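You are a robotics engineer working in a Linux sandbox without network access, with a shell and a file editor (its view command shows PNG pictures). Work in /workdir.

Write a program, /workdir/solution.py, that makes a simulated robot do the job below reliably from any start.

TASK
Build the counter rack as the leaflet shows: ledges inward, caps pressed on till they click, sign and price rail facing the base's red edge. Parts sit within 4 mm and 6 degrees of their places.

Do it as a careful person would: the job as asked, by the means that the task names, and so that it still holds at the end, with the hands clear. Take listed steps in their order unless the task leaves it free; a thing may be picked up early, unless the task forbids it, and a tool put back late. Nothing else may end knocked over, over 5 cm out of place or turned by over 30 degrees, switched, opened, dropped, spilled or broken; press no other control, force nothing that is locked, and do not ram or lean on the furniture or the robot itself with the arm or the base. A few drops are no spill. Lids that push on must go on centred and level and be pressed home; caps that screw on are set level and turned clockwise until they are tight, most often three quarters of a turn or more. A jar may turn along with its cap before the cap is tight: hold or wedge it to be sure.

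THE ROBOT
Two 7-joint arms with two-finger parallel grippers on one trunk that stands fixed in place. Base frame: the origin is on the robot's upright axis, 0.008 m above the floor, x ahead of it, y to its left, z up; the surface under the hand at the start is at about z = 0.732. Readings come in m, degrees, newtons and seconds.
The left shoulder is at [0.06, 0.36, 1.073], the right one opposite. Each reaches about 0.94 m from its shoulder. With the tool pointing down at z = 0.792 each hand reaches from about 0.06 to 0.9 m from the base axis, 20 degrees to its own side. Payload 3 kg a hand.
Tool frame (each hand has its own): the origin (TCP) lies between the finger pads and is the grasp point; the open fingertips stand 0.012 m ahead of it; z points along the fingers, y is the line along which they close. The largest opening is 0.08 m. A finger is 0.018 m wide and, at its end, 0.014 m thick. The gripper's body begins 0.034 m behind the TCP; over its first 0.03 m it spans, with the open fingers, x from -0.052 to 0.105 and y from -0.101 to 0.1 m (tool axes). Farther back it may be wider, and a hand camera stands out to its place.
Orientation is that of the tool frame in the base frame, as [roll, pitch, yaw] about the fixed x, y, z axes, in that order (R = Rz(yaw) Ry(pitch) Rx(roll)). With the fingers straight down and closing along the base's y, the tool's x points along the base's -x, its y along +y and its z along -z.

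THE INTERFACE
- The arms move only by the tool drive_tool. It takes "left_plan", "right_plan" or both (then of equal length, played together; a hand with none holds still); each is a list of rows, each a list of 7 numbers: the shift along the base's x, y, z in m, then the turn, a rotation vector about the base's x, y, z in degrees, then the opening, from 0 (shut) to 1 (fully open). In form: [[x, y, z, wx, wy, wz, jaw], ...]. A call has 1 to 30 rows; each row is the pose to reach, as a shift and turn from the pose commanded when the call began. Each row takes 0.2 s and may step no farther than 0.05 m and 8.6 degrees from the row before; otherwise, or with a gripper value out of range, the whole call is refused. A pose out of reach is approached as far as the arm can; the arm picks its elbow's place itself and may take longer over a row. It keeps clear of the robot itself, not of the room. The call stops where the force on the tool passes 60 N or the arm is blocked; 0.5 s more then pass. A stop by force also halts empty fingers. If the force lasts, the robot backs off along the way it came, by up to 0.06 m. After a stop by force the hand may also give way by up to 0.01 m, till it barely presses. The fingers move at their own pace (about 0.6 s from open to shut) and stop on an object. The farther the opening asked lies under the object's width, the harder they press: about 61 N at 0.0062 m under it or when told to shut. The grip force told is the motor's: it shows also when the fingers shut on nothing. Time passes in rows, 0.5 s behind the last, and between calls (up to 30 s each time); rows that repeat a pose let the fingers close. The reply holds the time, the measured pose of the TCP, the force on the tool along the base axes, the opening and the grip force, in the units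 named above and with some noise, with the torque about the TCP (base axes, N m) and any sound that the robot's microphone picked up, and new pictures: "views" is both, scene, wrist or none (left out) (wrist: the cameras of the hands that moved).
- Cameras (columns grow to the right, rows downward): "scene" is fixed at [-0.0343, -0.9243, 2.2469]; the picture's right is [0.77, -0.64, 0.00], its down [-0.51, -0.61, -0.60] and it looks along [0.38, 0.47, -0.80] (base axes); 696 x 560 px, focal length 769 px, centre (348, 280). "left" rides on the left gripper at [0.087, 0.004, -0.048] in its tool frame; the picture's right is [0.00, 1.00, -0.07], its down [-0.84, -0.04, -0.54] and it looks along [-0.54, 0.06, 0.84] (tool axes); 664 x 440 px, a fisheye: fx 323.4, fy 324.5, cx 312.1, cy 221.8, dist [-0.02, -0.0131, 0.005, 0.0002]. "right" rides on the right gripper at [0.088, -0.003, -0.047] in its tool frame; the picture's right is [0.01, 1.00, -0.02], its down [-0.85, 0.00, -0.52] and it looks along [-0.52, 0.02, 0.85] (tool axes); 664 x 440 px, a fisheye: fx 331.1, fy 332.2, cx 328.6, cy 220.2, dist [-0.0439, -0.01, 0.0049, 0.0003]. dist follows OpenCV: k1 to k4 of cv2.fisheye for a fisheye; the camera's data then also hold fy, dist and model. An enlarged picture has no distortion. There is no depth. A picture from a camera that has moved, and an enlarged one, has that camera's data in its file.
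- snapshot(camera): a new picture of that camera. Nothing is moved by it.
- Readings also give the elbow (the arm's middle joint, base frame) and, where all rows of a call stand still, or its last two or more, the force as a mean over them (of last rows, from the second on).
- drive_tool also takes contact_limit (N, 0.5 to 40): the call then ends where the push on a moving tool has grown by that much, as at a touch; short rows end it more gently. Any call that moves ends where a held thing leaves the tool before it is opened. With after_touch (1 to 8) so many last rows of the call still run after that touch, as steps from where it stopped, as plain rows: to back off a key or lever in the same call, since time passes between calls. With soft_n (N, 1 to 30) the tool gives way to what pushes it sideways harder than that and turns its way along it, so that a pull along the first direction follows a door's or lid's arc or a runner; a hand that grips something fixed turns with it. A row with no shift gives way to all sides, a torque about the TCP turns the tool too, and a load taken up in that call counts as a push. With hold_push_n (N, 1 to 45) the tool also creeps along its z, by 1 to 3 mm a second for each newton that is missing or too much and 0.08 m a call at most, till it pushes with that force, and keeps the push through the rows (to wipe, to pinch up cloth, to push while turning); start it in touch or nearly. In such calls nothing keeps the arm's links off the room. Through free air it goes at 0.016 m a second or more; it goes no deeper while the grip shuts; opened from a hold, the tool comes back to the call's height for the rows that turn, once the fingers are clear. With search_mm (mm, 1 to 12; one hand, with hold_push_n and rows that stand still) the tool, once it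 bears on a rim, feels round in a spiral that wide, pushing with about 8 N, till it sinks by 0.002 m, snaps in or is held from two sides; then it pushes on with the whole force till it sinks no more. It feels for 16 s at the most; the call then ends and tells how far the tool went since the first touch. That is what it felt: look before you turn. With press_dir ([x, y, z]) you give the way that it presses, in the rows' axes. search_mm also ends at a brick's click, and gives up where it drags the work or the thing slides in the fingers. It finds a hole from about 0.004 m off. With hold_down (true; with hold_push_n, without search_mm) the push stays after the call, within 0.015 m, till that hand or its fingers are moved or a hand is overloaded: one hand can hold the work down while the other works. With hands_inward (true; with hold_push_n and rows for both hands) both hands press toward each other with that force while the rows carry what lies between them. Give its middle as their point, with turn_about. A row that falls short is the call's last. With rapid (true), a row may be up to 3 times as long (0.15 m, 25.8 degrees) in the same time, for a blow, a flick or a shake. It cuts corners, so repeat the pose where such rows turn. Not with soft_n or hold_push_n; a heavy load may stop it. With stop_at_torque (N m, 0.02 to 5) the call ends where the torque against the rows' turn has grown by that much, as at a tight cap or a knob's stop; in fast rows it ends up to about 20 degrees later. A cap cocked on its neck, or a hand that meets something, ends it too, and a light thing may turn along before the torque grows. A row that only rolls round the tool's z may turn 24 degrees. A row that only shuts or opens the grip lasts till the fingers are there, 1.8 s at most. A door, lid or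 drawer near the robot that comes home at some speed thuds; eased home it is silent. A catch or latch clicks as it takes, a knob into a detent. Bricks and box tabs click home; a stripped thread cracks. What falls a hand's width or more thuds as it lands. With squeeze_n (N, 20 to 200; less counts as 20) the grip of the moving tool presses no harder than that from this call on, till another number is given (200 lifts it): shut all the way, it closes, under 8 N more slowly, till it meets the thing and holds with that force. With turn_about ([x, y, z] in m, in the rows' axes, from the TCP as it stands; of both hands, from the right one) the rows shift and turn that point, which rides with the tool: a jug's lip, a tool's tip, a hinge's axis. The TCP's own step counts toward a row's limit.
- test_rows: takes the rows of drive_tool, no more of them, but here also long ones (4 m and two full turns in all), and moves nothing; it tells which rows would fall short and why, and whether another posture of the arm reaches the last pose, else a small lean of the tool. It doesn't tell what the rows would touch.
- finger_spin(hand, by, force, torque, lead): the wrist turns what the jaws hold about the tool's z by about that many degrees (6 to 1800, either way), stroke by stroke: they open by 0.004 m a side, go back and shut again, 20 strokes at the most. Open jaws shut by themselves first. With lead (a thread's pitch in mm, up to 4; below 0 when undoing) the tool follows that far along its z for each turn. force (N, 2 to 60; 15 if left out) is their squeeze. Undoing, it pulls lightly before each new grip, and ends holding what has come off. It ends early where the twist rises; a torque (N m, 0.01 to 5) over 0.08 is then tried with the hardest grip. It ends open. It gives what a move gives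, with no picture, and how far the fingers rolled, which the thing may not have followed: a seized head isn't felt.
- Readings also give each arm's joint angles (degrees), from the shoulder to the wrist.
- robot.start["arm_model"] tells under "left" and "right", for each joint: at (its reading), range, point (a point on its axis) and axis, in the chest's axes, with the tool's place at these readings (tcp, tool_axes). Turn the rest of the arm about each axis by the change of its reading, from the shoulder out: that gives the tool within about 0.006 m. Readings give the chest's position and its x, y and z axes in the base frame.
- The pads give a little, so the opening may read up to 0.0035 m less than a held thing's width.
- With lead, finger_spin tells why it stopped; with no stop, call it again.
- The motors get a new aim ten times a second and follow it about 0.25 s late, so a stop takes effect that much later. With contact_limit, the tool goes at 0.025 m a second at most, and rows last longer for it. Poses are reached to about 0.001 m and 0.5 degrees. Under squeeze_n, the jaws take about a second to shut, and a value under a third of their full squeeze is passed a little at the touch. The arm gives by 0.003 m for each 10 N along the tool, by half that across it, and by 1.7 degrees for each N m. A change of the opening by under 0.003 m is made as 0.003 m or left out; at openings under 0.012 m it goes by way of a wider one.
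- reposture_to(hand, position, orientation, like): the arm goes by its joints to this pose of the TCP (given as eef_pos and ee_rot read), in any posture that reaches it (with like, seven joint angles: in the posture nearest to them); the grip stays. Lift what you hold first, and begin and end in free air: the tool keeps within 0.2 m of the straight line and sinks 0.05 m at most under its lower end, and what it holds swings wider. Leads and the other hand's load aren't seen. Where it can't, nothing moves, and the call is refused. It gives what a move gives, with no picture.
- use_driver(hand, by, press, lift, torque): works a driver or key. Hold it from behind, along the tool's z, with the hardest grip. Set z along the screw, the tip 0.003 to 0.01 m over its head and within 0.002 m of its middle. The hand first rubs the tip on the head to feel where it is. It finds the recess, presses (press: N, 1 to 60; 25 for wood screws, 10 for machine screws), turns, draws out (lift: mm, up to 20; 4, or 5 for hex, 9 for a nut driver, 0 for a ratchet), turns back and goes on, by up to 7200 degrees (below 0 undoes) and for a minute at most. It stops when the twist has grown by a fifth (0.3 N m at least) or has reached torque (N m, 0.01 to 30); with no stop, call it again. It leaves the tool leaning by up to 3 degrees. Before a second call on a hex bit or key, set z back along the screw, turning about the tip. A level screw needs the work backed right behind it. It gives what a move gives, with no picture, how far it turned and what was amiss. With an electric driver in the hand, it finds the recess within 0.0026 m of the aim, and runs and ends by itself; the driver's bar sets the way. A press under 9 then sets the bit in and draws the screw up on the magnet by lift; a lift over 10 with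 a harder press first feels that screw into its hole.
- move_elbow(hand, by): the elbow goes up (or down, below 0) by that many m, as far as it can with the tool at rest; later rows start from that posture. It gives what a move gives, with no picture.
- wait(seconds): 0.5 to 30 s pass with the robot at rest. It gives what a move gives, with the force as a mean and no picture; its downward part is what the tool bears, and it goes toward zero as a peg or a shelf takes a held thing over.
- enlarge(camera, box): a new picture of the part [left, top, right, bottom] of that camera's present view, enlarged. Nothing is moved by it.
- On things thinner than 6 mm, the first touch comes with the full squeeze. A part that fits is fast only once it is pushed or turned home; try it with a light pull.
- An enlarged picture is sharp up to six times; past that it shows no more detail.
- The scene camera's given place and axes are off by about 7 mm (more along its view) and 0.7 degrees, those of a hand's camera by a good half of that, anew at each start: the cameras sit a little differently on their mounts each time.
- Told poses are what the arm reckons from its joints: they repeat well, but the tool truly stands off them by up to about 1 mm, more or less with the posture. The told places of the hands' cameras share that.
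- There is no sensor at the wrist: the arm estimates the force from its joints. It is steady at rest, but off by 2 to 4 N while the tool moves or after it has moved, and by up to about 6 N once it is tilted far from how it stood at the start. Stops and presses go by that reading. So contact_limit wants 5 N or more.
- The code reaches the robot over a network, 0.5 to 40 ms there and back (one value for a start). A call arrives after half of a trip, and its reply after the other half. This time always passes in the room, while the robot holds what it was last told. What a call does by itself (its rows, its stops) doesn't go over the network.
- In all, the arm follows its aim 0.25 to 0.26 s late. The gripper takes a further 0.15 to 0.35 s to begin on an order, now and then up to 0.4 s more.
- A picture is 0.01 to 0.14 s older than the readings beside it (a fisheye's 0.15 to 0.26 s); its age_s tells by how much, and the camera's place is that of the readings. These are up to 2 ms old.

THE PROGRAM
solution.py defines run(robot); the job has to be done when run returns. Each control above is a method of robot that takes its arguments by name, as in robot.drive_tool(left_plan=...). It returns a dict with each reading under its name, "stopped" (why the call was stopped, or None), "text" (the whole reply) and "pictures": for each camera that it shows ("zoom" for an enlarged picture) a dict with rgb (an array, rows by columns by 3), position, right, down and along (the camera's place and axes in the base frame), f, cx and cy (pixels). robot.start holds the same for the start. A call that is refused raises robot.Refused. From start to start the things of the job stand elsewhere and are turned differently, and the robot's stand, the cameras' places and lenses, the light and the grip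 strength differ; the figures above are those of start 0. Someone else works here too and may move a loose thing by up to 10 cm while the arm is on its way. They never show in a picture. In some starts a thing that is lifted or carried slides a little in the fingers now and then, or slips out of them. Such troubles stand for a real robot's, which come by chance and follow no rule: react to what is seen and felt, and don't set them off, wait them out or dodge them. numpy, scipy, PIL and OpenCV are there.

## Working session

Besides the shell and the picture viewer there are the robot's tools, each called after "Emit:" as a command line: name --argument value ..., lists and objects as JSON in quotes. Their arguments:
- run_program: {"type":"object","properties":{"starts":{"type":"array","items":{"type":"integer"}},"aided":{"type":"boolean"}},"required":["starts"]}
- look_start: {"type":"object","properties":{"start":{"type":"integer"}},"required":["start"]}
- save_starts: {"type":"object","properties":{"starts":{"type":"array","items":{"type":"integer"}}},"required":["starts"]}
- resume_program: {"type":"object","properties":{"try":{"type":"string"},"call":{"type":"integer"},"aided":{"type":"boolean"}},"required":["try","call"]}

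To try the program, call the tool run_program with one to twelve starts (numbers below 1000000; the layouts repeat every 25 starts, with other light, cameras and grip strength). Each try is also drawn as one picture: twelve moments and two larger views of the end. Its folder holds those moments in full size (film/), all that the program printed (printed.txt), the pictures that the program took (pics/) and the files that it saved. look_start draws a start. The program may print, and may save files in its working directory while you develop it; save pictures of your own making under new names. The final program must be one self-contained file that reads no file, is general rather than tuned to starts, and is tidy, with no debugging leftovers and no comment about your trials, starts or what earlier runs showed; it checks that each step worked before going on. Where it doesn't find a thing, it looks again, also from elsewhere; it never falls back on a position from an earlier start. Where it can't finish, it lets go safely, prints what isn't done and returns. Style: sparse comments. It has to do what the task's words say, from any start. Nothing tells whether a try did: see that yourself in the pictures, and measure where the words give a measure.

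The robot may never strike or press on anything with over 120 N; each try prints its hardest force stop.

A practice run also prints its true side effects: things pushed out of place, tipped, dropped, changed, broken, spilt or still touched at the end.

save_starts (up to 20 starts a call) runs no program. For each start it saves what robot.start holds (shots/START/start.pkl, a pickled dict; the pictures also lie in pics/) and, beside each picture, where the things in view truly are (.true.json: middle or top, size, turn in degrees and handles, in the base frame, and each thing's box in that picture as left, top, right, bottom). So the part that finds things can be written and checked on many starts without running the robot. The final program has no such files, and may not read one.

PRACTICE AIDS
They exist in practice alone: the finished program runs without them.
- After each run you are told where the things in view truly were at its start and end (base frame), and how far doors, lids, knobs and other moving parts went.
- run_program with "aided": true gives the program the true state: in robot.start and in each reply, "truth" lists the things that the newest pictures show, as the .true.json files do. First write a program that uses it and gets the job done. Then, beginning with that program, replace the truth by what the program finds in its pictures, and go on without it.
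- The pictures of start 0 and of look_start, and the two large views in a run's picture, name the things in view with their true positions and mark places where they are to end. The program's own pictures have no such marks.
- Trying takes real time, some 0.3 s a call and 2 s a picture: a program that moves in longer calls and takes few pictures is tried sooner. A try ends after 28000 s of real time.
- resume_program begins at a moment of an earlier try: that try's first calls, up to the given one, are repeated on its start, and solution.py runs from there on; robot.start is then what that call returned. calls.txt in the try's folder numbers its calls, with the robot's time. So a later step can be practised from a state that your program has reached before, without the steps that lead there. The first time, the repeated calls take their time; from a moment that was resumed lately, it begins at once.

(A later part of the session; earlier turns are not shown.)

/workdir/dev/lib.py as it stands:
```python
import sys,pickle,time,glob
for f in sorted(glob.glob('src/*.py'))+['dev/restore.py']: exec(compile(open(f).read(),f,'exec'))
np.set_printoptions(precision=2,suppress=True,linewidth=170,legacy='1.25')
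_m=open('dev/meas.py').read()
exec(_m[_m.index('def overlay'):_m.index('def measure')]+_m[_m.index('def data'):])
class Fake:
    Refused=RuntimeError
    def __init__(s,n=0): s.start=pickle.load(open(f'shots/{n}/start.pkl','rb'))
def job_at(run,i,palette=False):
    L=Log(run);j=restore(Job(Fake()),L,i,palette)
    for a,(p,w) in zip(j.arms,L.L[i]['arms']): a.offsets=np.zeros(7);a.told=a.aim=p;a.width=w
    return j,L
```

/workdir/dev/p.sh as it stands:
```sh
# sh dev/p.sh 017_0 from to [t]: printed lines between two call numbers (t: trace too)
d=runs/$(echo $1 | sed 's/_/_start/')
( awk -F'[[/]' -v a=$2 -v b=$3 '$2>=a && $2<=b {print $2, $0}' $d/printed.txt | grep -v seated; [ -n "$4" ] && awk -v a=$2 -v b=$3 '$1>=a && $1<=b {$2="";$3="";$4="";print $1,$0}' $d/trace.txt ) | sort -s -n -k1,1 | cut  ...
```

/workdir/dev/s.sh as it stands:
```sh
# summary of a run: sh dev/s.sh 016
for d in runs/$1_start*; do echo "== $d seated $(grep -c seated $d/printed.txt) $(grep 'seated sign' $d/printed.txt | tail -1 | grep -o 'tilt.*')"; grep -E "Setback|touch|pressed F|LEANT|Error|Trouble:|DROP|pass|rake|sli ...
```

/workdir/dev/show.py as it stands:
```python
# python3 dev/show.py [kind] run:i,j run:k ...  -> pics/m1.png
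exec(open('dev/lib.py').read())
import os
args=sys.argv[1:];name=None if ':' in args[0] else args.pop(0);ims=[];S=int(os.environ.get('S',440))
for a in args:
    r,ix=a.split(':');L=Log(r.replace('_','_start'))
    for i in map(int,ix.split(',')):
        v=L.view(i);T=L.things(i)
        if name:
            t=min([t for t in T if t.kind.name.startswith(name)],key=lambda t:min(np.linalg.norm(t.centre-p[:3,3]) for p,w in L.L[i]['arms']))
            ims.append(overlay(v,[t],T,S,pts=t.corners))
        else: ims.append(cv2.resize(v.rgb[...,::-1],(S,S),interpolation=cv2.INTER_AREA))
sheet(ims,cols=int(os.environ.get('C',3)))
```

Emit:
run_program --starts '[37,38,39,40,41,42,43]' --aided true

```text
start 37: the program ran to its end; ended at 2266 s after 1436 calls; force stops 0; side effects: none; picture: runs/037_start37/film.png
truly, at the start (base frame, m): shelf board middle [0.696, 0.385, 0.756], turned -9.0 degrees; yellow header sign middle [0.903, 0.268, 0.789], turned -94.0 degrees; green price rail middle [0.854, 0.272, 0.769], turned -94.0 degrees; shelf board middle [0.684, 0.225, 0.756], turned -4.0 degrees; counter rack base middle [0.76, -0.014, 0.759], turned -81.0 degrees; long beam middle [0.628, -0.05, 0.75], turned -90.0 degrees; long beam middle [0.587, -0.004, 0.75], turned -89.0 degrees; short beam middle [0.778, -0.187, 0.75], turned 10.0 degrees; short beam middle [0.812, -0.254, 0.75], turned 7.0 degrees; short beam middle [0.826, -0.288, 0.75], turned 5.0 degrees; long beam middle [0.627, -0.325, 0.75], turned -81.0 degrees; long beam middle [0.57, -0.347, 0.75], turned -87.0 degrees; short beam middle [0.815, -0.343, 0.75], turned 13.0 degrees; rack post middle [0.92, -0.372, 0.836], turned 101.0 degrees; rack post middle [0.869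, -0.384, 0.836], turned 14.0 degrees; rack post middle [0.944, -0.427, 0.836], turned 14.0 degrees
truly, at the end (base frame, m): shelf board middle [0.659, -0.03, 0.906], turned -81.0 degrees; yellow header sign middle [0.726, -0.02, 0.93], turned -81.0 degrees; green price rail middle [0.594, -0.04, 0.911], turned -81.0 degrees; shelf board middle [0.66, -0.03, 0.817], turned -81.0 degrees; counter rack base middle [0.659, -0.03, 0.759], turned -81.0 degrees; long beam middle [0.598, -0.039, 0.809], turned -81.0 degrees; long beam middle [0.722, -0.021, 0.809], turned 99.0 degrees; short beam middle [0.644, 0.076, 0.809], turned -171.0 degrees; short beam middle [0.676, -0.136, 0.898], turned 9.0 degrees; short beam middle [0.676, -0.136, 0.809], turned 9.0 degrees; long beam middle [0.722, -0.02, 0.898], turned 99.0 degrees; long beam middle [0.598, -0.039, 0.898], turned -81.0 degrees; short beam middle [0.644, 0.076, 0.898], turned -171.0 degrees; rack post middle [0.707, 0.087, 0.835], turned -171.0 degrees; rack post middle [0.613, -0.146, 0.835], turned 9.0 degrees; rack post middle [0.739, -0.127, 0.835], turned 99.0 degrees
                                                                                                                                                                                                                                                                                                                                                                                                                                                                                                                                                                                                                                                                                                                                                                                                                                                                                                                                                                                                                                                                                                                                                                                                                                                                                           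                                                                                                                                                                                                                                                                                                                                                                                                                                                                                                                                                                                                                                                                                                                                                                                                                                                                                                                                                                                                                                                                                                                                                                                                                                                                              
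real 2287 cpu 324 mem 413

start 38: the program ran to its end; ended at 2878 s after 1662 calls; force stops 1, the hardest at 68 N; side effects: none; picture: runs/037_start38/film.png
truly, at the start (base frame, m): shelf board middle [0.666, 0.407, 0.764], turned -2.0 degrees; yellow header sign middle [0.887, 0.263, 0.796], turned 95.0 degrees; green price rail middle [0.84, 0.259, 0.777], turned -85.0 degrees; shelf board middle [0.654, 0.226, 0.764], turned -19.0 degrees; counter rack base middle [0.746, -0.04, 0.768], turned -95.0 degrees; long beam middle [0.637, 0.001, 0.759], turned -95.0 degrees; long beam middle [0.557, 0.01, 0.759], turned -89.0 degrees; short beam middle [0.775, -0.216, 0.759], turned 9.0 degrees; short beam middle [0.813, -0.254, 0.759], turned -1.0 degrees; short beam middle [0.807, -0.288, 0.759], turned -1.0 degrees; long beam middle [0.609, -0.343, 0.759], turned -93.0 degrees; long beam middle [0.559, -0.255, 0.759], turned -101.0 degrees; short beam middle [0.833, -0.34, 0.759], turned -8.0 degrees; rack post middle [0.838, -0.446, 0.84], turned 89.0 degrees; rack post middle [0.787, -0.445, 0.84], turned -1.0 degrees; rack post middle [0.846, -0.502, 0.84], turned -1.0 degrees
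truly, at the end (base frame, m): shelf board middle [0.671, -0.025, 0.907], turned -95.0 degrees; yellow header sign middle [0.78, 0.134, 0.752], turned -32.0 degrees; green price rail middle [0.847, 0.261, 0.777], turned -85.0 degrees; shelf board middle [0.67, -0.024, 0.823], turned -95.0 degrees; counter rack base middle [0.67, -0.025, 0.768], turned -95.0 degrees; long beam middle [0.73, -0.03, 0.899], turned 85.0 degrees; long beam middle [0.611, -0.02, 0.815], turned -95.0 degrees; short beam middle [0.679, 0.076, 0.899], turned 175.0 degrees; short beam middle [0.662, -0.126, 0.899], turned -5.0 degrees; short beam middle [0.68, 0.076, 0.815], turned 175.0 degrees; long beam middle [0.73, -0.031, 0.815], turned 85.0 degrees; long beam middle [0.611, -0.02, 0.899], turned -95.0 degrees; short beam middle [0.662, -0.126, 0.815], turned -5.0 degrees; rack post middle [0.619, 0.082, 0.84], turned -95.0 degrees; rack post middle [0.601, -0.122, 0.84], turned -5.0 degrees; rack post middle [0.722, -0.132, 0.84], turned 85.0 degrees
                                                                                                                                                                                                                                                                                                                                                                                                                                                                                                                                                                                                                                                                                                                                                                                                                                                                                                                                                                                                                                                                                                                                                                                                                                                                                                                                                                                                     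                                                                                                                                                                                                                                                                                                                                                                                                                                                                                                                                                                                                                                                                                                                                                                                                                                                                                                                                                                                                                                                                                                                                                                    
real 2986 cpu 773 mem 422

start 39: the program ran to its end; ended at 1944 s after 1285 calls; force stops 0; side effects: none; picture: runs/037_start39/film.png
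truly, at the start (base frame, m): shelf board middle [0.62, 0.502, 0.751], turned 20.0 degrees; yellow header sign middle [0.863, 0.39, 0.784], turned -99.0 degrees; green price rail middle [0.814, 0.398, 0.764], turned -99.0 degrees; shelf board middle [0.632, 0.331, 0.751], turned 8.0 degrees; counter rack base middle [0.79, 0.101, 0.754], turned -83.0 degrees; long beam middle [0.65, 0.05, 0.745], turned -84.0 degrees; long beam middle [0.566, 0.086, 0.745], turned -98.0 degrees; short beam middle [0.793, -0.072, 0.745], turned 13.0 degrees; short beam middle [0.814, -0.112, 0.745], turned 13.0 degrees; short beam middle [0.834, -0.167, 0.745], turned 0.0 degrees; long beam middle [0.67, -0.177, 0.745], turned -76.0 degrees; long beam middle [0.608, -0.229, 0.745], turned -67.0 degrees; short beam middle [0.801, -0.219, 0.745], turned 6.0 degrees; rack post middle [0.912, -0.266, 0.832], turned 80.0 degrees; rack post middle [0.858, -0.257, 0.832], turned -10.0 degrees; rack post middle [0.911, -0.327, 0.832], turned -10.0 degrees
truly, at the end (base frame, m): shelf board middle [0.629, 0.025, 0.813], turned 96.0 degrees; yellow header sign middle [0.696, 0.034, 0.929], turned -83.0 degrees; green price rail middle [0.56, 0.017, 0.909], turned -83.0 degrees; shelf board middle [0.628, 0.025, 0.904], turned 97.0 degrees; counter rack base middle [0.628, 0.025, 0.754], turned -83.0 degrees; long beam middle [0.565, 0.017, 0.895], turned -83.0 degrees; long beam middle [0.693, 0.032, 0.805], turned 97.0 degrees; short beam middle [0.616, 0.134, 0.805], turned -173.0 degrees; short beam middle [0.616, 0.134, 0.895], turned -173.0 degrees; short beam middle [0.641, -0.083, 0.895], turned 7.0 degrees; long beam middle [0.693, 0.033, 0.895], turned 97.0 degrees; long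 beam middle [0.565, 0.018, 0.805], turned -83.0 degrees; short beam middle [0.641, -0.083, 0.805], turned 7.0 degrees; rack post middle [0.681, 0.142, 0.832], turned -173.0 degrees; rack post middle [0.706, -0.076, 0.832], turned 97.0 degrees; rack post middle [0.551, 0.127, 0.832], turned -83.0 degrees
                                                                                                                                                                                                                                                                                                                                                                                                                                                                                                                                                                                                                                                                                                                                                                                                                                                                                                                                                                                                                                                                                                                                                                                                                                                                                                                                                                                                                                                                                                                                                                                                                                                                                                                                                                                                                                                                                                                                                                                                                                                                                                                                                                              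                                                                                                                                                                                                                                                                                                                                                                                           
real 1950 cpu 260 mem 458

start 40: the program ran to its end; ended at 1841 s after 1234 calls; force stops 0; side effects: none; picture: runs/037_start40/film.png
truly, at the start (base frame, m): shelf board middle [0.717, 0.386, 0.754], turned -4.0 degrees; yellow header sign middle [0.934, 0.215, 0.788], turned -109.0 degrees; green price rail middle [0.885, 0.232, 0.767], turned 71.0 degrees; shelf board middle [0.697, 0.188, 0.754], turned -9.0 degrees; counter rack base middle [0.773, -0.055, 0.757], turned -99.0 degrees; long beam middle [0.615, -0.066, 0.748], turned -78.0 degrees; long beam middle [0.542, -0.073, 0.748], turned -95.0 degrees; short beam middle [0.798, -0.232, 0.748], turned -13.0 degrees; short beam middle [0.786, -0.27, 0.748], turned -10.0 degrees; short beam middle [0.8, -0.322, 0.748], turned 8.0 degrees; long beam middle [0.624, -0.347, 0.748], turned -85.0 degrees; long beam middle [0.557, -0.354, 0.748], turned -83.0 degrees; short beam middle [0.821, -0.368, 0.748], turned -2.0 degrees; rack post middle [0.841, -0.448, 0.837], turned 89.0 degrees; rack post middle [0.786, -0.447, 0.837], turned -1.0 degrees; rack post middle [0.851, -0.51, 0.837], turned -3.0 degrees
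truly, at the end (base frame, m): shelf board middle [0.67, -0.035, 0.818], turned -99.0 degrees; yellow header sign middle [0.738, -0.046, 0.936], turned -99.0 degrees; green price rail middle [0.6, -0.024, 0.915], turned -99.0 degrees; shelf board middle [0.669, -0.035, 0.91], turned 81.0 degrees; counter rack base middle [0.669, -0.035, 0.757], turned -99.0 degrees; long beam middle [0.605, -0.025, 0.902], turned -99.0 degrees; long beam middle [0.605, -0.025, 0.809], turned -99.0 degrees; short beam middle [0.688, 0.076, 0.809], turned 171.0 degrees; short beam middle [0.652, -0.146, 0.809], turned -9.0 degrees; short beam middle [0.652, -0.145, 0.902], turned -9.0 degrees; long beam middle [0.735, -0.045, 0.809], turned 81.0 degrees; long beam middle [0.735, -0.045, 0.902], turned 81.0 degrees; short beam middle [0.687, 0.075, 0.902], turned 171.0 degrees; rack post middle [0.753, 0.066, 0.837], turned 171.0 degrees; rack post middle [0.586, -0.136, 0.837], turned -9.0 degrees; rack post middle [0.718, -0.157, 0.837], turned 81.0 degrees
                                                                                                                                                                                                                                                                                                                                                                                                                                                                                                                                                                                                                                                                                                                                                                                                                                                                                                                                                                                                                                                                                                                                                                                                                                                                                                                                                                                            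                                                                                                                                                                                                                                                                                                                                                                                                                                                                                                                                                                                                                                                                                                                                                                                                                                                                                                                                                                                                                                                                                                                                                                             
real 1930 cpu 241 mem 419

start 41: the program ran to its end; ended at 2207 s after 1389 calls; force stops 0; side effects: none; picture: runs/037_start41/film.png
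truly, at the start (base frame, m): shelf board middle [0.634, 0.491, 0.759], turned 0.0 degrees; yellow header sign middle [0.898, 0.381, 0.792], turned -102.0 degrees; green price rail middle [0.851, 0.391, 0.772], turned 78.0 degrees; shelf board middle [0.642, 0.305, 0.759], turned -3.0 degrees; counter rack base middle [0.762, 0.062, 0.763], turned -80.0 degrees; long beam middle [0.613, 0.045, 0.754], turned -88.0 degrees; long beam middle [0.548, 0.113, 0.754], turned -77.0 degrees; short beam middle [0.776, -0.112, 0.754], turned -3.0 degrees; short beam middle [0.802, -0.153, 0.754], turned 12.0 degrees; short beam middle [0.814, -0.187, 0.754], turned 15.0 degrees; long beam middle [0.644, -0.292, 0.754], turned -74.0 degrees; long beam middle [0.579, -0.202, 0.754], turned -87.0 degrees; short beam middle [0.84, -0.235, 0.754], turned 4.0 degrees; rack post middle [0.838, -0.286, 0.837], turned 104.0 degrees; rack post middle [0.788, -0.299, 0.837], turned 14.0 degrees; rack post middle [0.862, -0.34, 0.837], turned 14.0 degrees
truly, at the end (base frame, m): shelf board middle [0.629, 0.055, 0.82], turned 100.0 degrees; yellow header sign middle [0.693, 0.066, 0.93], turned -80.0 degrees; green price rail middle [0.564, 0.044, 0.911], turned -80.0 degrees; shelf board middle [0.629, 0.054, 0.906], turned -80.0 degrees; counter rack base middle [0.628, 0.055, 0.763], turned -80.0 degrees; long beam middle [0.69, 0.065, 0.811], turned 100.0 degrees; long beam middle [0.568, 0.045, 0.811], turned -80.0 degrees; short beam middle [0.611, 0.158, 0.812], turned -170.0 degrees; short beam middle [0.647, -0.048, 0.898], turned 10.0 degrees; short beam middle [0.647, -0.049, 0.812], turned 10.0 degrees; long beam middle [0.69, 0.065, 0.898], turned 100.0 degrees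; long beam middle [0.568, 0.045, 0.898], turned -80.0 degrees; short beam middle [0.612, 0.158, 0.898], turned -170.0 degrees; rack post middle [0.709, -0.039, 0.837], turned 100.0 degrees; rack post middle [0.585, -0.06, 0.837], turned 10.0 degrees; rack post middle [0.549, 0.148, 0.837], turned -80.0 degrees
                                                                                                                                                                                                                                                                                                                                                                                                                                                                                                                                                                                                                                                                                                                                                                                                                                                                                                                                                                                                                                                                                                                                                                                                                                                                                                                                                                                                                                                                                                                                                                                                                                                                                                                                                                                                                                                                                                                                                                                                                                                                                                                                                                       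                                                                                                                                                                                                                                                                                                                                                                                                  
real 2269 cpu 391 mem 464

start 42: the program ran to its end; ended at 4387 s after 2615 calls; force stops 0; side effects: none; picture: runs/037_start42/film.png
truly, at the start (base frame, m): shelf board middle [0.654, 0.478, 0.767], turned 27.0 degrees; yellow header sign middle [0.878, 0.334, 0.8], turned -103.0 degrees; green price rail middle [0.829, 0.345, 0.78], turned -103.0 degrees; shelf board middle [0.658, 0.282, 0.767], turned 11.0 degrees; counter rack base middle [0.768, 0.056, 0.77], turned -82.0 degrees; long beam middle [0.629, 0.018, 0.761], turned -90.0 degrees; long beam middle [0.563, 0.046, 0.761], turned -88.0 degrees; short beam middle [0.813, -0.131, 0.761], turned -10.0 degrees; short beam middle [0.834, -0.173, 0.761], turned -10.0 degrees; short beam middle [0.835, -0.238, 0.761], turned -9.0 degrees; long beam middle [0.638, -0.224, 0.761], turned -90.0 degrees; long beam middle [0.582, -0.23, 0.761], turned -92.0 degrees; short beam middle [0.839, -0.275, 0.761], turned -5.0 degrees; rack post middle [0.85, -0.342, 0.848], turned 73.0 degrees; rack post middle [0.801, -0.322, 0.848], turned -22.0 degrees; rack post middle [0.837, -0.402, 0.848], turned -23.0 degrees
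truly, at the end (base frame, m): shelf board middle [0.656, 0.034, 0.919], turned 98.0 degrees; yellow header sign middle [0.72, 0.043, 0.944], turned -82.0 degrees; green price rail middle [0.603, 0.025, 0.913], turned -82.0 degrees; shelf board middle [0.656, 0.034, 0.829], turned 98.0 degrees; counter rack base middle [0.654, 0.034, 0.77], turned -82.0 degrees; long beam middle [0.718, 0.043, 0.911], turned 98.0 degrees; long beam middle [0.718, 0.043, 0.821], turned 98.0 degrees; short beam middle [0.669, -0.074, 0.911], turned 8.0 degrees; short beam middle [0.64, 0.142, 0.821], turned -172.0 degrees; short beam middle [0.67, -0.074, 0.821], turned 8.0 degrees; long beam middle [0.591, 0.024, 0.821], turned -82.0 degrees; long beam middle [0.591, 0.026, 0.911], turned -82.0 degrees; short beam middle [0.641, 0.142, 0.911], turned -172.0 degrees; rack post middle [0.734, -0.066, 0.848], turned 98.0 degrees; rack post middle [0.605, -0.084, 0.848], turned 8.0 degrees; rack post middle [0.575, 0.134, 0.848], turned -82.0 degrees
                                                                                                                                                                                                                                                                                                                                                                                                                                                                                                                                                                                                                                                                                                                                                                                                                                                                                                                                                                                                                                                                                                                                                                                                                                                                                                                                                                                                       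                                                                                                                                                                                                                                                                                                                                                                                                                                                                                                                                                                                                                                                                                                                                                                                                                                                                                                                                                                                                                                                                                                                                                                  
real 4097 cpu 884 mem 489

start 43: the program ran to its end; ended at 1536 s after 1071 calls; force stops 0; side effects: none; picture: runs/037_start43/film.png
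truly, at the start (base frame, m): shelf board middle [0.625, 0.489, 0.752], turned 10.0 degrees; yellow header sign middle [0.863, 0.348, 0.785], turned -89.0 degrees; green price rail middle [0.815, 0.347, 0.765], turned -89.0 degrees; shelf board middle [0.641, 0.259, 0.752], turned 8.0 degrees; counter rack base middle [0.751, 0.04, 0.756], turned -74.0 degrees; long beam middle [0.597, -0.023, 0.747], turned -107.0 degrees; long beam middle [0.551, 0.019, 0.747], turned -90.0 degrees; short beam middle [0.83, -0.111, 0.747], turned 5.0 degrees; short beam middle [0.812, -0.179, 0.747], turned 7.0 degrees; short beam middle [0.816, -0.21, 0.747], turned 10.0 degrees; long beam middle [0.645, -0.276, 0.747], turned -99.0 degrees; long beam middle [0.57, -0.283, 0.747], turned -93.0 degrees; short beam middle [0.774, -0.254, 0.747], turned 8.0 degrees; rack post middle [0.86, -0.297, 0.831], turned 91.0 degrees; rack post middle [0.808, -0.297, 0.831], turned 1.0 degrees; rack post middle [0.871, -0.355, 0.831], turned -1.0 degrees
truly, at the end (base frame, m): shelf board middle [0.655, -0.023, 0.9], turned 106.0 degrees; yellow header sign middle [0.718, -0.006, 0.924], turned -74.0 degrees; green price rail middle [0.592, -0.042, 0.905], turned -75.0 degrees; shelf board middle [0.655, -0.023, 0.813], turned 106.0 degrees; counter rack base middle [0.655, -0.024, 0.756], turned -74.0 degrees; long beam middle [0.596, -0.04, 0.805], turned -74.0 degrees; long beam middle [0.715, -0.007, 0.805], turned 106.0 degrees; short beam middle [0.683, -0.125, 0.805], turned 16.0 degrees; short beam middle [0.627, 0.078, 0.892], turned -164.0 degrees; short beam middle [0.683, -0.125, 0.892], turned 16.0 degrees; long beam middle [0.596, -0.04, 0.892], turned -74.0 degrees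; long beam middle [0.715, -0.007, 0.892], turned 106.0 degrees; short beam middle [0.626, 0.078, 0.805], turned -164.0 degrees; rack post middle [0.687, 0.096, 0.831], turned -164.0 degrees; rack post middle [0.744, -0.109, 0.831], turned 106.0 degrees; rack post middle [0.566, 0.062, 0.831], turned -74.0 degrees
                                                                                                                                                                                                                                                                                                                                                                                                                                                                                                                                                                                                                                                                                                                                                                                                                                                                                                                                                                                                                                                                                                                                                                                                                                                                                                                                                                                                                                                                                                                                                                                                                                                                                                                                                                                                                                                                                                                                                                                                                                                                                                                                                                    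                                                                                                                                                                                                                                                                                                                                                                                                     
real 1596 cpu 155 mem 441
```

```bash
cd /workdir; W=110 sh dev/s.sh 037 42
```

```text
== runs/037_start37 seated 78 tilt 4.0
[461/94] Setback: a long beam slipped out of the fingers
[587/128] pass [ 0.64 -0.24  1.07] [-0.36  0.56 -0.75] [ 0.12 -0.77 -0.62] [-20.1    0.    19.83]
[587/128] DROP long beam 3 [ 0.74 -0.4   0.82]
[589/128] Setback: a long beam slipped out of the fingers
[638/141] pass [ 0.64 -0.24  1.07] [-0.36  0.55 -0.75] [ 0.12 -0.77 -0.62] [-20.1    0.    19.83]
[941/202] DROP cap 0 [ 0.61 -0.15  0.92]
[943/202]    pressed False [-0.3 -2.5  0.2] 2.0700024724500388
[945/202] Setback: the cap 1 jams
[1003/213] Setback: a cap slipped out of the fingers
[1064/225] DROP cap 0 [ 0.65 -0.24  0.96]
[1066/225] Setback: a cap slipped out of the fingers
[1235/258] DROP sign 5 [0.82 0.13 0.91]
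[1237/258] Setback: a sign slipped out of the fingers
[1300/271] pass [0.64 0.24 0.94] [-0.06 -0.76 -0.65] [-0.14  0.6  -0.79] [68.82  0.   62.06]
[1436/294] The rack is built.
== runs/037_start38 seated 126 
[183/36] Setback: a post stands otherwise than it seemed
[195/39] Setback: a post stands otherwise than it seemed
[566/121] DROP short beam 0 [0.68 0.08 0.96]
[568/121] Setback: a short beam slipped out of the fingers
[772/165] DROP cap 0 [0.62 0.09 0.94]
[775/165] Setback: a cap slipped out of the fingers
[957/195] DROP cap 0 [ 0.73 -0.14  0.9 ]
[960/195] Setback: the right arm stopped on its way (regripped)
[985/201]    slid 0.45 0.9 [0.38 0.55]
[1065/213] Setback: a sign slipped out of the fingers
[1111/224] rake sign [-17.5   30.31   0.  ] [0.7  0.11 0.78] [-0.   -0.87 -0.5 ] [-0.   -0.5   0.87] 10.9
[1126/226] Setback: a sign is not where it was
[1171/237] rake sign [-17.5   30.31   0.  ] [0.69 0.11 0.78] [ 0.22 -0.84 -0.5 ] [ 0.13 -0.48  0.87] 7.5
[1185/239] Setback: a sign is not where it was
[1230/250] rake sign [-17.5   30.31   0.  ] [0.69 0.11 0.78] [ 0.22 -0.84 -0.5 ] [ 0.13 -0.48  0.87] 7.5
[1245/252] Setback: a sign is not where it was
[1290/263] rake sign [-17.5   30.31   0.  ] [0.69 0.11 0.78] [-0.   -0.5  -0.87] [-0.    0.87 -0.5 ] 9.9
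[1307/265] Setback: a sign is not where it was
[1351/276] rake sign [-17.5   30.31   0.  ] [0.69 0.11 0.78] [-0.   -0.87 -0.5 ] [-0.   -0.5   0.87] 7.9
[1369/278] Setback: a sign is not where it was
[1412/289] rake sign [-17.5   30.31   0.  ] [0.69 0.11 0.78] [-0.   -0.5  -0.87] [ 0.    0.87 -0.5 ] 9.9
[1426/291] Setback: a sign is not where it was
[1472/302] rake sign [-17.5   30.31   0.  ] [0.69 0.11 0.78] [ 0.22 -0.84 -0.5 ] [ 0.13 -0.48  0.87] 6.5
[1486/304] Setback: a sign is not where it was
[1534/315] rake sign [30.31 17.5   0.  ] [0.69 0.13 0.77] [-0.25 -0.43 -0.87] [ 0.43  0.75 -0.5 ] 3.9
[1549/317] Setback: a sign is not where it was
[1596/328] rake sign [-49.5  49.5   0. ] [0.8  0.11 0.77] [ 0.13 -0.48 -0.87] [ 0.22 -0.84  0.5 ] 3.9
[1613/330] Setback: a sign is not where it was
[1662/341] Not done: sign, price rail
== runs/037_start39 seated 49 tilt 3.5
[429/76] DROP short beam 3 [ 0.71 -0.3   0.84]
[431/76] Setback: a short beam slipped out of the fingers
[778/151] rake short beam [-18.12 -67.61   0.  ] [ 0.76 -0.24  0.75] [ 0.  0. -1.] [-0.71 -0.71 -0.  ] 3.9
[793/153] Setback: a short beam is not where it was
[839/164] rake short beam [-35.   -60.62   0.  ] [ 0.76 -0.26  0.75] [-0.  0. -1.] [-0. -1. -0.] 3.9
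[863/168] pass [0.56 0.24 1.06] [-0.21  0.79 -0.57] [ 0.15 -0.55 -0.82] [38.23 -0.   20.9 ]
[1285/248] The rack is built.
== runs/037_start40 seated 54 tilt 3.8
[199/40] DROP post 3 [ 0.78 -0.51  0.91]
[201/40] Setback: a post slipped out of the fingers
[900/182] rake price rail [-34.54  11.62   0.  ] [0.9  0.23 0.79] [ 0.47 -0.16 -0.87] [-0.82  0.28 -0.5 ] 1.0
[924/185] DROP sign 3 [ 0.74 -0.05  0.98]
[926/185] Setback: a sign slipped out of the fingers
[1006/204] Setback: a price rail is not where it was
[1051/215] rake price rail [-21.26   7.26  -0.  ] [0.89 0.23 0.79] [ 0.32 -0.11 -0.94] [-0.89  0.3  -0.34] 0.7
[1075/218] DROP price rail 0 [0.77 0.09 0.97]
[1077/218] Setback: a price rail slipped out of the fingers
[1144/231] pass [ 0.64 -0.24  1.07] [ 0.12 -0.73 -0.68] [-0.21  0.61 -0.76] [71.83 -3.39 30.6 ]
[1234/247] The rack is built.
== runs/037_start41 seated 98 tilt 4.1
[236/47] Setback: a post slipped out of the fingers
[295/60] pass [0.56 0.24 0.94] [-0.05 -0.74 -0.67] [ 0.07  0.66 -0.74] [  0.     0.   160.98]
[325/64]    slid 0.74 0.85 [-0.09  0.23]
[565/116]    slid 0.69 0.91 [0.26 0.17]
[641/132] DROP short beam 1 [ 0.82 -0.24  0.85]
[643/132] Setback: a short beam slipped out of the fingers
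[708/145] pass [ 0.64 -0.24  0.94] [-0.36  0.55 -0.75] [-0.12 -0.83 -0.55] [37.42 -0.   20.23]
[850/170]    slid 0.31 0.87 [0.59 0.52]
[925/184]    slid 0.81 0.94 [-0.    0.25]
[1054/209] rake price rail [-32.95   6.99   0.  ] [0.87 0.39 0.79] [ 0.17 -0.04 -0.98] [-0.96  0.2  -0.17] 0.3
[1078/214] rake price rail [-40.8   11.43   0.  ] [0.87 0.39 0.79] [ 0.48 -0.13 -0.87] [-0.83  0.23 -0.5 ] 1.0
[1114/221] DROP price rail 11 [0.74 0.22 0.94]
[1116/221] Setback: a price rail slipped out of the fingers
[1157/232] rake price rail [-18.12  67.61   0.  ] [0.74 0.19 0.76] [ 0.   -0.64 -0.77] [ 0.   -0.77  0.64] 1.8
[1168/234] Setback: a price rail is not where it was
[1208/245] rake price rail [-35.    60.62   0.  ] [0.74 0.22 0.76] [ 0.13 -0.48 -0.87] [ 0.22 -0.84  0.5 ] 1.4
[1220/247] Setback: a price rail is not where it was
[1274/260] pass [ 0.64 -0.24  0.94] [-0.4  -0.81 -0.42] [-0.39  0.56 -0.73] [53.89 -3.18 29.13]
[1389/280] The rack is built.
== runs/037_start42 seated 105 tilt 7.9
[111/26] Setback: a long beam slipped out of the fingers
[492/101] Setback: a long beam slipped out of the fingers
[576/121] pass [0.64 0.24 0.95] [-0.29  0.52 -0.8 ] [ 0.33 -0.74 -0.59] [-35.95   0.    20.98]
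[764/160] pass [ 0.64 -0.24  0.95] [-0.2   0.8  -0.57] [-0.02 -0.59 -0.81] [83.88  0.   20.98]
[940/190] DROP cap 9 [0.64 0.13 0.98]
[942/190] Setback: a cap slipped out of the fingers
[1208/246] Setback: a sign slipped out of the fingers
[1261/259] pass [0.64 0.24 0.95] [-0.05 -0.83 -0.56] [-0.14  0.6  -0.79] [13.98  0.   62.92]
[1264/259] DROP sign 0 [0.79 0.13 1.08]
[1266/259] Setback: a sign slipped out of the fingers
[1316/272] pass [ 0.64 -0.24  1.08] [ 0.02 -0.76 -0.65] [-0.18  0.68 -0.71] [13.98  0.   62.92]
[1319/272] Setback: a sign slipped out of the fingers
[1383/285] pass [ 0.64 -0.24  1.08] [-0.33  0.61 -0.72] [-0.2  -0.84 -0.51] [15.2   0.   62.81]
[1437/294] DROP price rail 4 [0.59 0.02 0.97]
[1439/294] Setback: a price rail slipped out of the fingers
[1559/324] Setback: a price rail is nowhere to be seen
[1681/358] Setback: no hand can take a price rail
[1723/370] Setback: a price rail is not where it was
[1832/400] Setback: a price rail is nowhere to be seen
[1961/434] Setback: no hand can take a price rail
[1998/445] rake price rail [ 18.12 -67.61   0.  ] [0.62 0.01 0.94] [ 0.13  0.48 -0.87] [0.22 0.84 0.5 ] 3.9
[2002/446] Setback: a price rail is not where it was
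[2039/457] Setback: no hand can take a price rail
[2165/491] rake price rail [ 9.06 33.81  0.  ] [ 0.62 -0.05  0.93] [-0.24 -0.24 -0.94] [-0.66 -0.66  0.34] 4.6
[2170/492] Setback: a price rail is not where it was
[2276/522] Setback: a price rail is nowhere to be seen
[2395/552] Setback: a price rail is nowhere to be seen
[2512/582] Setback: a price rail is nowhere to be seen
[2610/609] Setback: a price rail is nowhere to be seen
[2615/609] Not done: price rail
== runs/037_start43 seated 43 tilt 3.7
[874/180] DROP sign 0 [0.78 0.15 0.93]
[876/180] Setback: a sign slipped out of the fingers
[937/193] pass [0.64 0.24 1.07] [ 0.02 -0.77 -0.64] [-0.18  0.68 -0.71] [27.06  0.   61.12]
[1071/216] The rack is built.
```

```bash
cd /workdir && export OMP_NUM_THREADS=1; W=170 sh dev/p.sh 037_38 1060 1128 t | grep -v "0.08$" | cut -c1-150; grep "passed its" runs/037_start38/trace.txt | cut -c1-160; python3 dev/show.py 037_38:217,218,219,224,225,329
```

```text
1060    left [0.8854, 0.2624, 0.8554] [-0.9, 1.2, 1.3] 0.0163 stops so far: 1, the hardest at 68 N
1061    left [0.8854, 0.2623, 0.8318] [-1.5, 1.0, 1.2] 0.0163 stops so far: 1, the hardest at 68 N
[1062/213]    width 3.0 3.7
1062    left [0.8852, 0.2628, 0.8323] [-0.5, 0.9, 2.8] 0.003 stops so far: 1, the hardest at 68 N
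[1063/213] mount sign left
1063    left [0.8848, 0.2626, 0.8658] [-0.5, -0.1, -2.1] 0.003 stops so far: 1, the hardest at 68 N
1064    left [0.835, 0.2683, 0.9856] [-0.2, 0.7, -0.4] 0.0027 stops so far: 1, the hardest at 68 N
[1065/213]   HEARD ['heard: thud']
[1065/213] Setback: a sign slipped out of the fingers
1065    left [0.783, 0.1233, 1.0169] [-0.8, 1.4, 0.7] 0.0 heard: thud stops so far: 1, the hardest at 68 N stopped in row 15 (left hand): the held thi
1066    left [0.783, 0.1233, 1.0172] [-1.1, 2.3, -0.6] 0.0129 stops so far: 1, the hardest at 68 N
1067    left [0.6846, 0.1405, 1.0492] [1.6, -0.3, 0.8] 0.0129 stops so far: 1, the hardest at 68 N
1068    left [0.6844, 0.1404, 1.0491] [1.0, -0.7, 0.9] 0.0802 stops so far: 1, the hardest at 68 N
1069    left [0.6844, 0.1404, 1.0491] [1.1, -0.9, 0.8] 0.0802 stops so far: 1, the hardest at 68 N
1071    left [0.7867, 0.2286, 1.049] [-3.7, 0.5, 1.0] 0.0802 stops so far: 1, the hardest at 68 N
1072    left [0.7866, 0.2286, 1.049] [-3.1, 1.0, 1.4] 0.0802 stops so far: 1, the hardest at 68 N
1074    left [0.8279, 0.1066, 1.0682] [-0.4, 2.0, 0.3] 0.0802 stops so far: 1, the hardest at 68 N
1075    left [0.8278, 0.107, 1.068] [-0.8, 2.1, 0.3] 0.0802 stops so far: 1, the hardest at 68 N
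1077    left [0.7607, 0.0504, 1.0416] [-1.2, 1.5, 0.3] 0.0802 stops so far: 1, the hardest at 68 N
1078    left [0.6938, -0.0062, 1.0144] [0.0, 0.3, -0.1] 0.0802 stops so far: 1, the hardest at 68 N
1079    left [0.6939, -0.006, 1.0143] [0.2, 0.2, -0.3] 0.0802 stops so far: 1, the hardest at 68 N
[1080/217]    hunt sign 0.91 0.45 [0.79 0.12 0.76] 82 low 0.1
1081    left [0.7784, 0.1176, 0.9455] [-0.6, -0.6, 1.7] 0.0802 stops so far: 1, the hardest at 68 N
1082    left [0.7786, 0.1173, 0.9057] [0.3, 0.7, 3.8] 0.0802 stops so far: 1, the hardest at 68 N
1083    left [0.7785, 0.1173, 0.9052] [0.1, 0.5, 3.5] 0.0802 stops so far: 1, the hardest at 68 N
1085    left [0.832, 0.1848, 0.9232] [-2.7, 0.9, -0.3] 0.0802 stops so far: 1, the hardest at 68 N
1086    left [0.7617, 0.1848, 0.8828] [0.9, -0.1, 0.9] 0.0802 stops so far: 1, the hardest at 68 N
1087    left [0.7617, 0.1853, 0.8832] [0.7, 1.5, 2.9] 0.0802 left hand out of reach, approached as far as the arm can: row 1 stops so far: 1, the hard
1088    left [0.7616, 0.1853, 0.8832] [0.5, 1.5, 2.7] 0.0802 stops so far: 1, the hardest at 68 N
1090    left [0.8176, 0.1159, 0.9596] [-2.5, 2.9, -1.2] 0.0802 stops so far: 1, the hardest at 68 N
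1091    left [0.8177, 0.1155, 0.9596] [-2.0, 1.7, -1.2] 0.0802 stops so far: 1, the hardest at 68 N
[1092/220]    hunt sign 0.87 0.62 [0.79 0.12 0.76] 83 low 0.2
[1092/220]    jogged 0.69 0.9 [6.94 1.27]
[1092/220]    confirm price rail 0.9 [6.94 1.27] 0.04
1093    left [0.6719, 0.26, 1.0068] [-1.2, -0.2, 0.5] 0.0802 stops so far: 1, the hardest at 68 N
1094    left [0.5261, 0.4046, 1.0536] [1.1, -1.9, 0.4] 0.0802 stops so far: 1, the hardest at 68 N
1095    left [0.3801, 0.5492, 1.1009] [0.3, -0.8, 0.8] 0.0802 stops so far: 1, the hardest at 68 N
1096    right [0.469, -0.3797, 1.0822] [0.5, -1.2, 1.2] 0.0293 stops so far: 1, the hardest at 68 N
1097    right [0.5586, -0.211, 1.0646] [1.3, -1.7, 0.4] 0.0293 stops so far: 1, the hardest at 68 N
1098    right [0.6483, -0.0427, 1.0458] [1.9, -1.4, -0.5] 0.0293 stops so far: 1, the hardest at 68 N
1099    right [0.6482, -0.0427, 1.0457] [1.0, -2.8, 2.1] 0.0794 stops so far: 1, the hardest at 68 N
1100    right [0.6482, -0.0427, 1.0458] [1.0, -2.8, 2.2] 0.0794 stops so far: 1, the hardest at 68 N
1102    right [0.6147, 0.0333, 1.032] [-0.7, -2.2, 0.4] 0.0794 stops so far: 1, the hardest at 68 N
1103    right [0.6146, 0.0336, 1.0323] [-1.6, -0.6, -0.3] 0.0794 stops so far: 1, the hardest at 68 N
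1105    right [0.547, -0.059, 1.0059] [0.6, 0.0, 3.1] 0.0794 stops so far: 1, the hardest at 68 N
1106    right [0.5473, -0.0587, 1.0053] [0.6, -1.1, 2.4] 0.0794 stops so far: 1, the hardest at 68 N
1108    right [0.6439, -0.0592, 1.0183] [-0.1, -2.1, 2.6] 0.0794 stops so far: 1, the hardest at 68 N
1109    right [0.7403, -0.0596, 1.0321] [-0.3, -0.8, -1.4] 0.0794 stops so far: 1, the hardest at 68 N
1110    right [0.7402, -0.0597, 1.0323] [-0.3, -0.9, -1.4] 0.0794 stops so far: 1, the hardest at 68 N
[1111/224]    rack 0.71 [0.19 0.2 ] 0.07
[1111/224]    costs [[99]]
[1111/224]    costs [[99]]
[1111/224] rake sign [-17.5   30.31   0.  ] [0.7  0.11 0.78] [-0.   -0.87 -0.5 ] [-0.   -0.5   0.87] 10.9
1112    right [0.6203, -0.2228, 1.0551] [0.6, -0.9, 0.8] 0.0794 stops so far: 1, the hardest at 68 N
1113    right [0.4996, -0.3859, 1.0778] [0.4, -2.2, 1.0] 0.0794 stops so far: 1, the hardest at 68 N
1114    right [0.3795, -0.5493, 1.1006] [0.0, -1.4, 1.5] 0.0794 stops so far: 1, the hardest at 68 N
1115    left [0.4853, 0.401, 1.0093] [-2.4, 1.8, 2.6] 0.0802 stops so far: 1, the hardest at 68 N
1116    left [0.591, 0.2524, 0.918] [-1.7, 2.5, 4.4] 0.0802 stops so far: 1, the hardest at 68 N
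1117    left [0.697, 0.1043, 0.8267] [-2.9, 3.7, 2.2] 0.0802 stops so far: 1, the hardest at 68 N
1118    left [0.6966, 0.1048, 0.8264] [-0.7, 2.5, 3.4] 0.0802 left hand out of reach, approached as far as the arm can: row 1 stops so far: 1, the har
1119    left [0.6965, 0.1048, 0.8265] [-0.6, 3.3, 3.5] 0.0802 stops so far: 1, the hardest at 68 N
[1120/225]    confirm sign 0.82 [-0.49  0.4 ] 0.21
1121    left [0.6965, 0.1048, 0.8265] [-0.5, 3.3, 3.2] 0.0072 stops so far: 1, the hardest at 68 N
1122    left [0.6967, 0.1048, 0.7765] [-0.9, 2.0, 4.1] 0.0072 stops so far: 1, the hardest at 68 N
1123    left [0.6777, 0.1384, 0.7766] [-0.5, -0.5, 3.6] 0.0072 stops so far: 1, the hardest at 68 N
1124    left [0.6771, 0.1376, 0.8266] [-0.8, 1.5, 2.2] 0.0072 stops so far: 1, the hardest at 68 N
1125    left [0.6771, 0.1376, 0.8264] [-0.7, 1.8, 2.2] 0.0072 stops so far: 1, the hardest at 68 N
[1126/226]    jogged 0.11 0.62 [-11.61 -17.19]
[1126/226]    confirm sign 0.11 [-0.41 -1.34] 0.65
[1126/226] Setback: a sign is not where it was
1127    left [0.672, 0.1264, 1.0486] [-1.4, 0.3, 0.7] 0.0072 stops so far: 1, the hardest at 68 N
1128    left [0.6722, 0.1257, 1.0491] [-1.4, 0.1, 0.6] 0.0794 stops so far: 1, the hardest at 68 N
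958 drive_tool 1378.9 drive right [0.7273, -0.1365, 0.9223] [1.1, -0.4, 4.4] 0.0353 stops so far: 1, the hardest at 68 N stopped in row 3 (right hand): the forc
```

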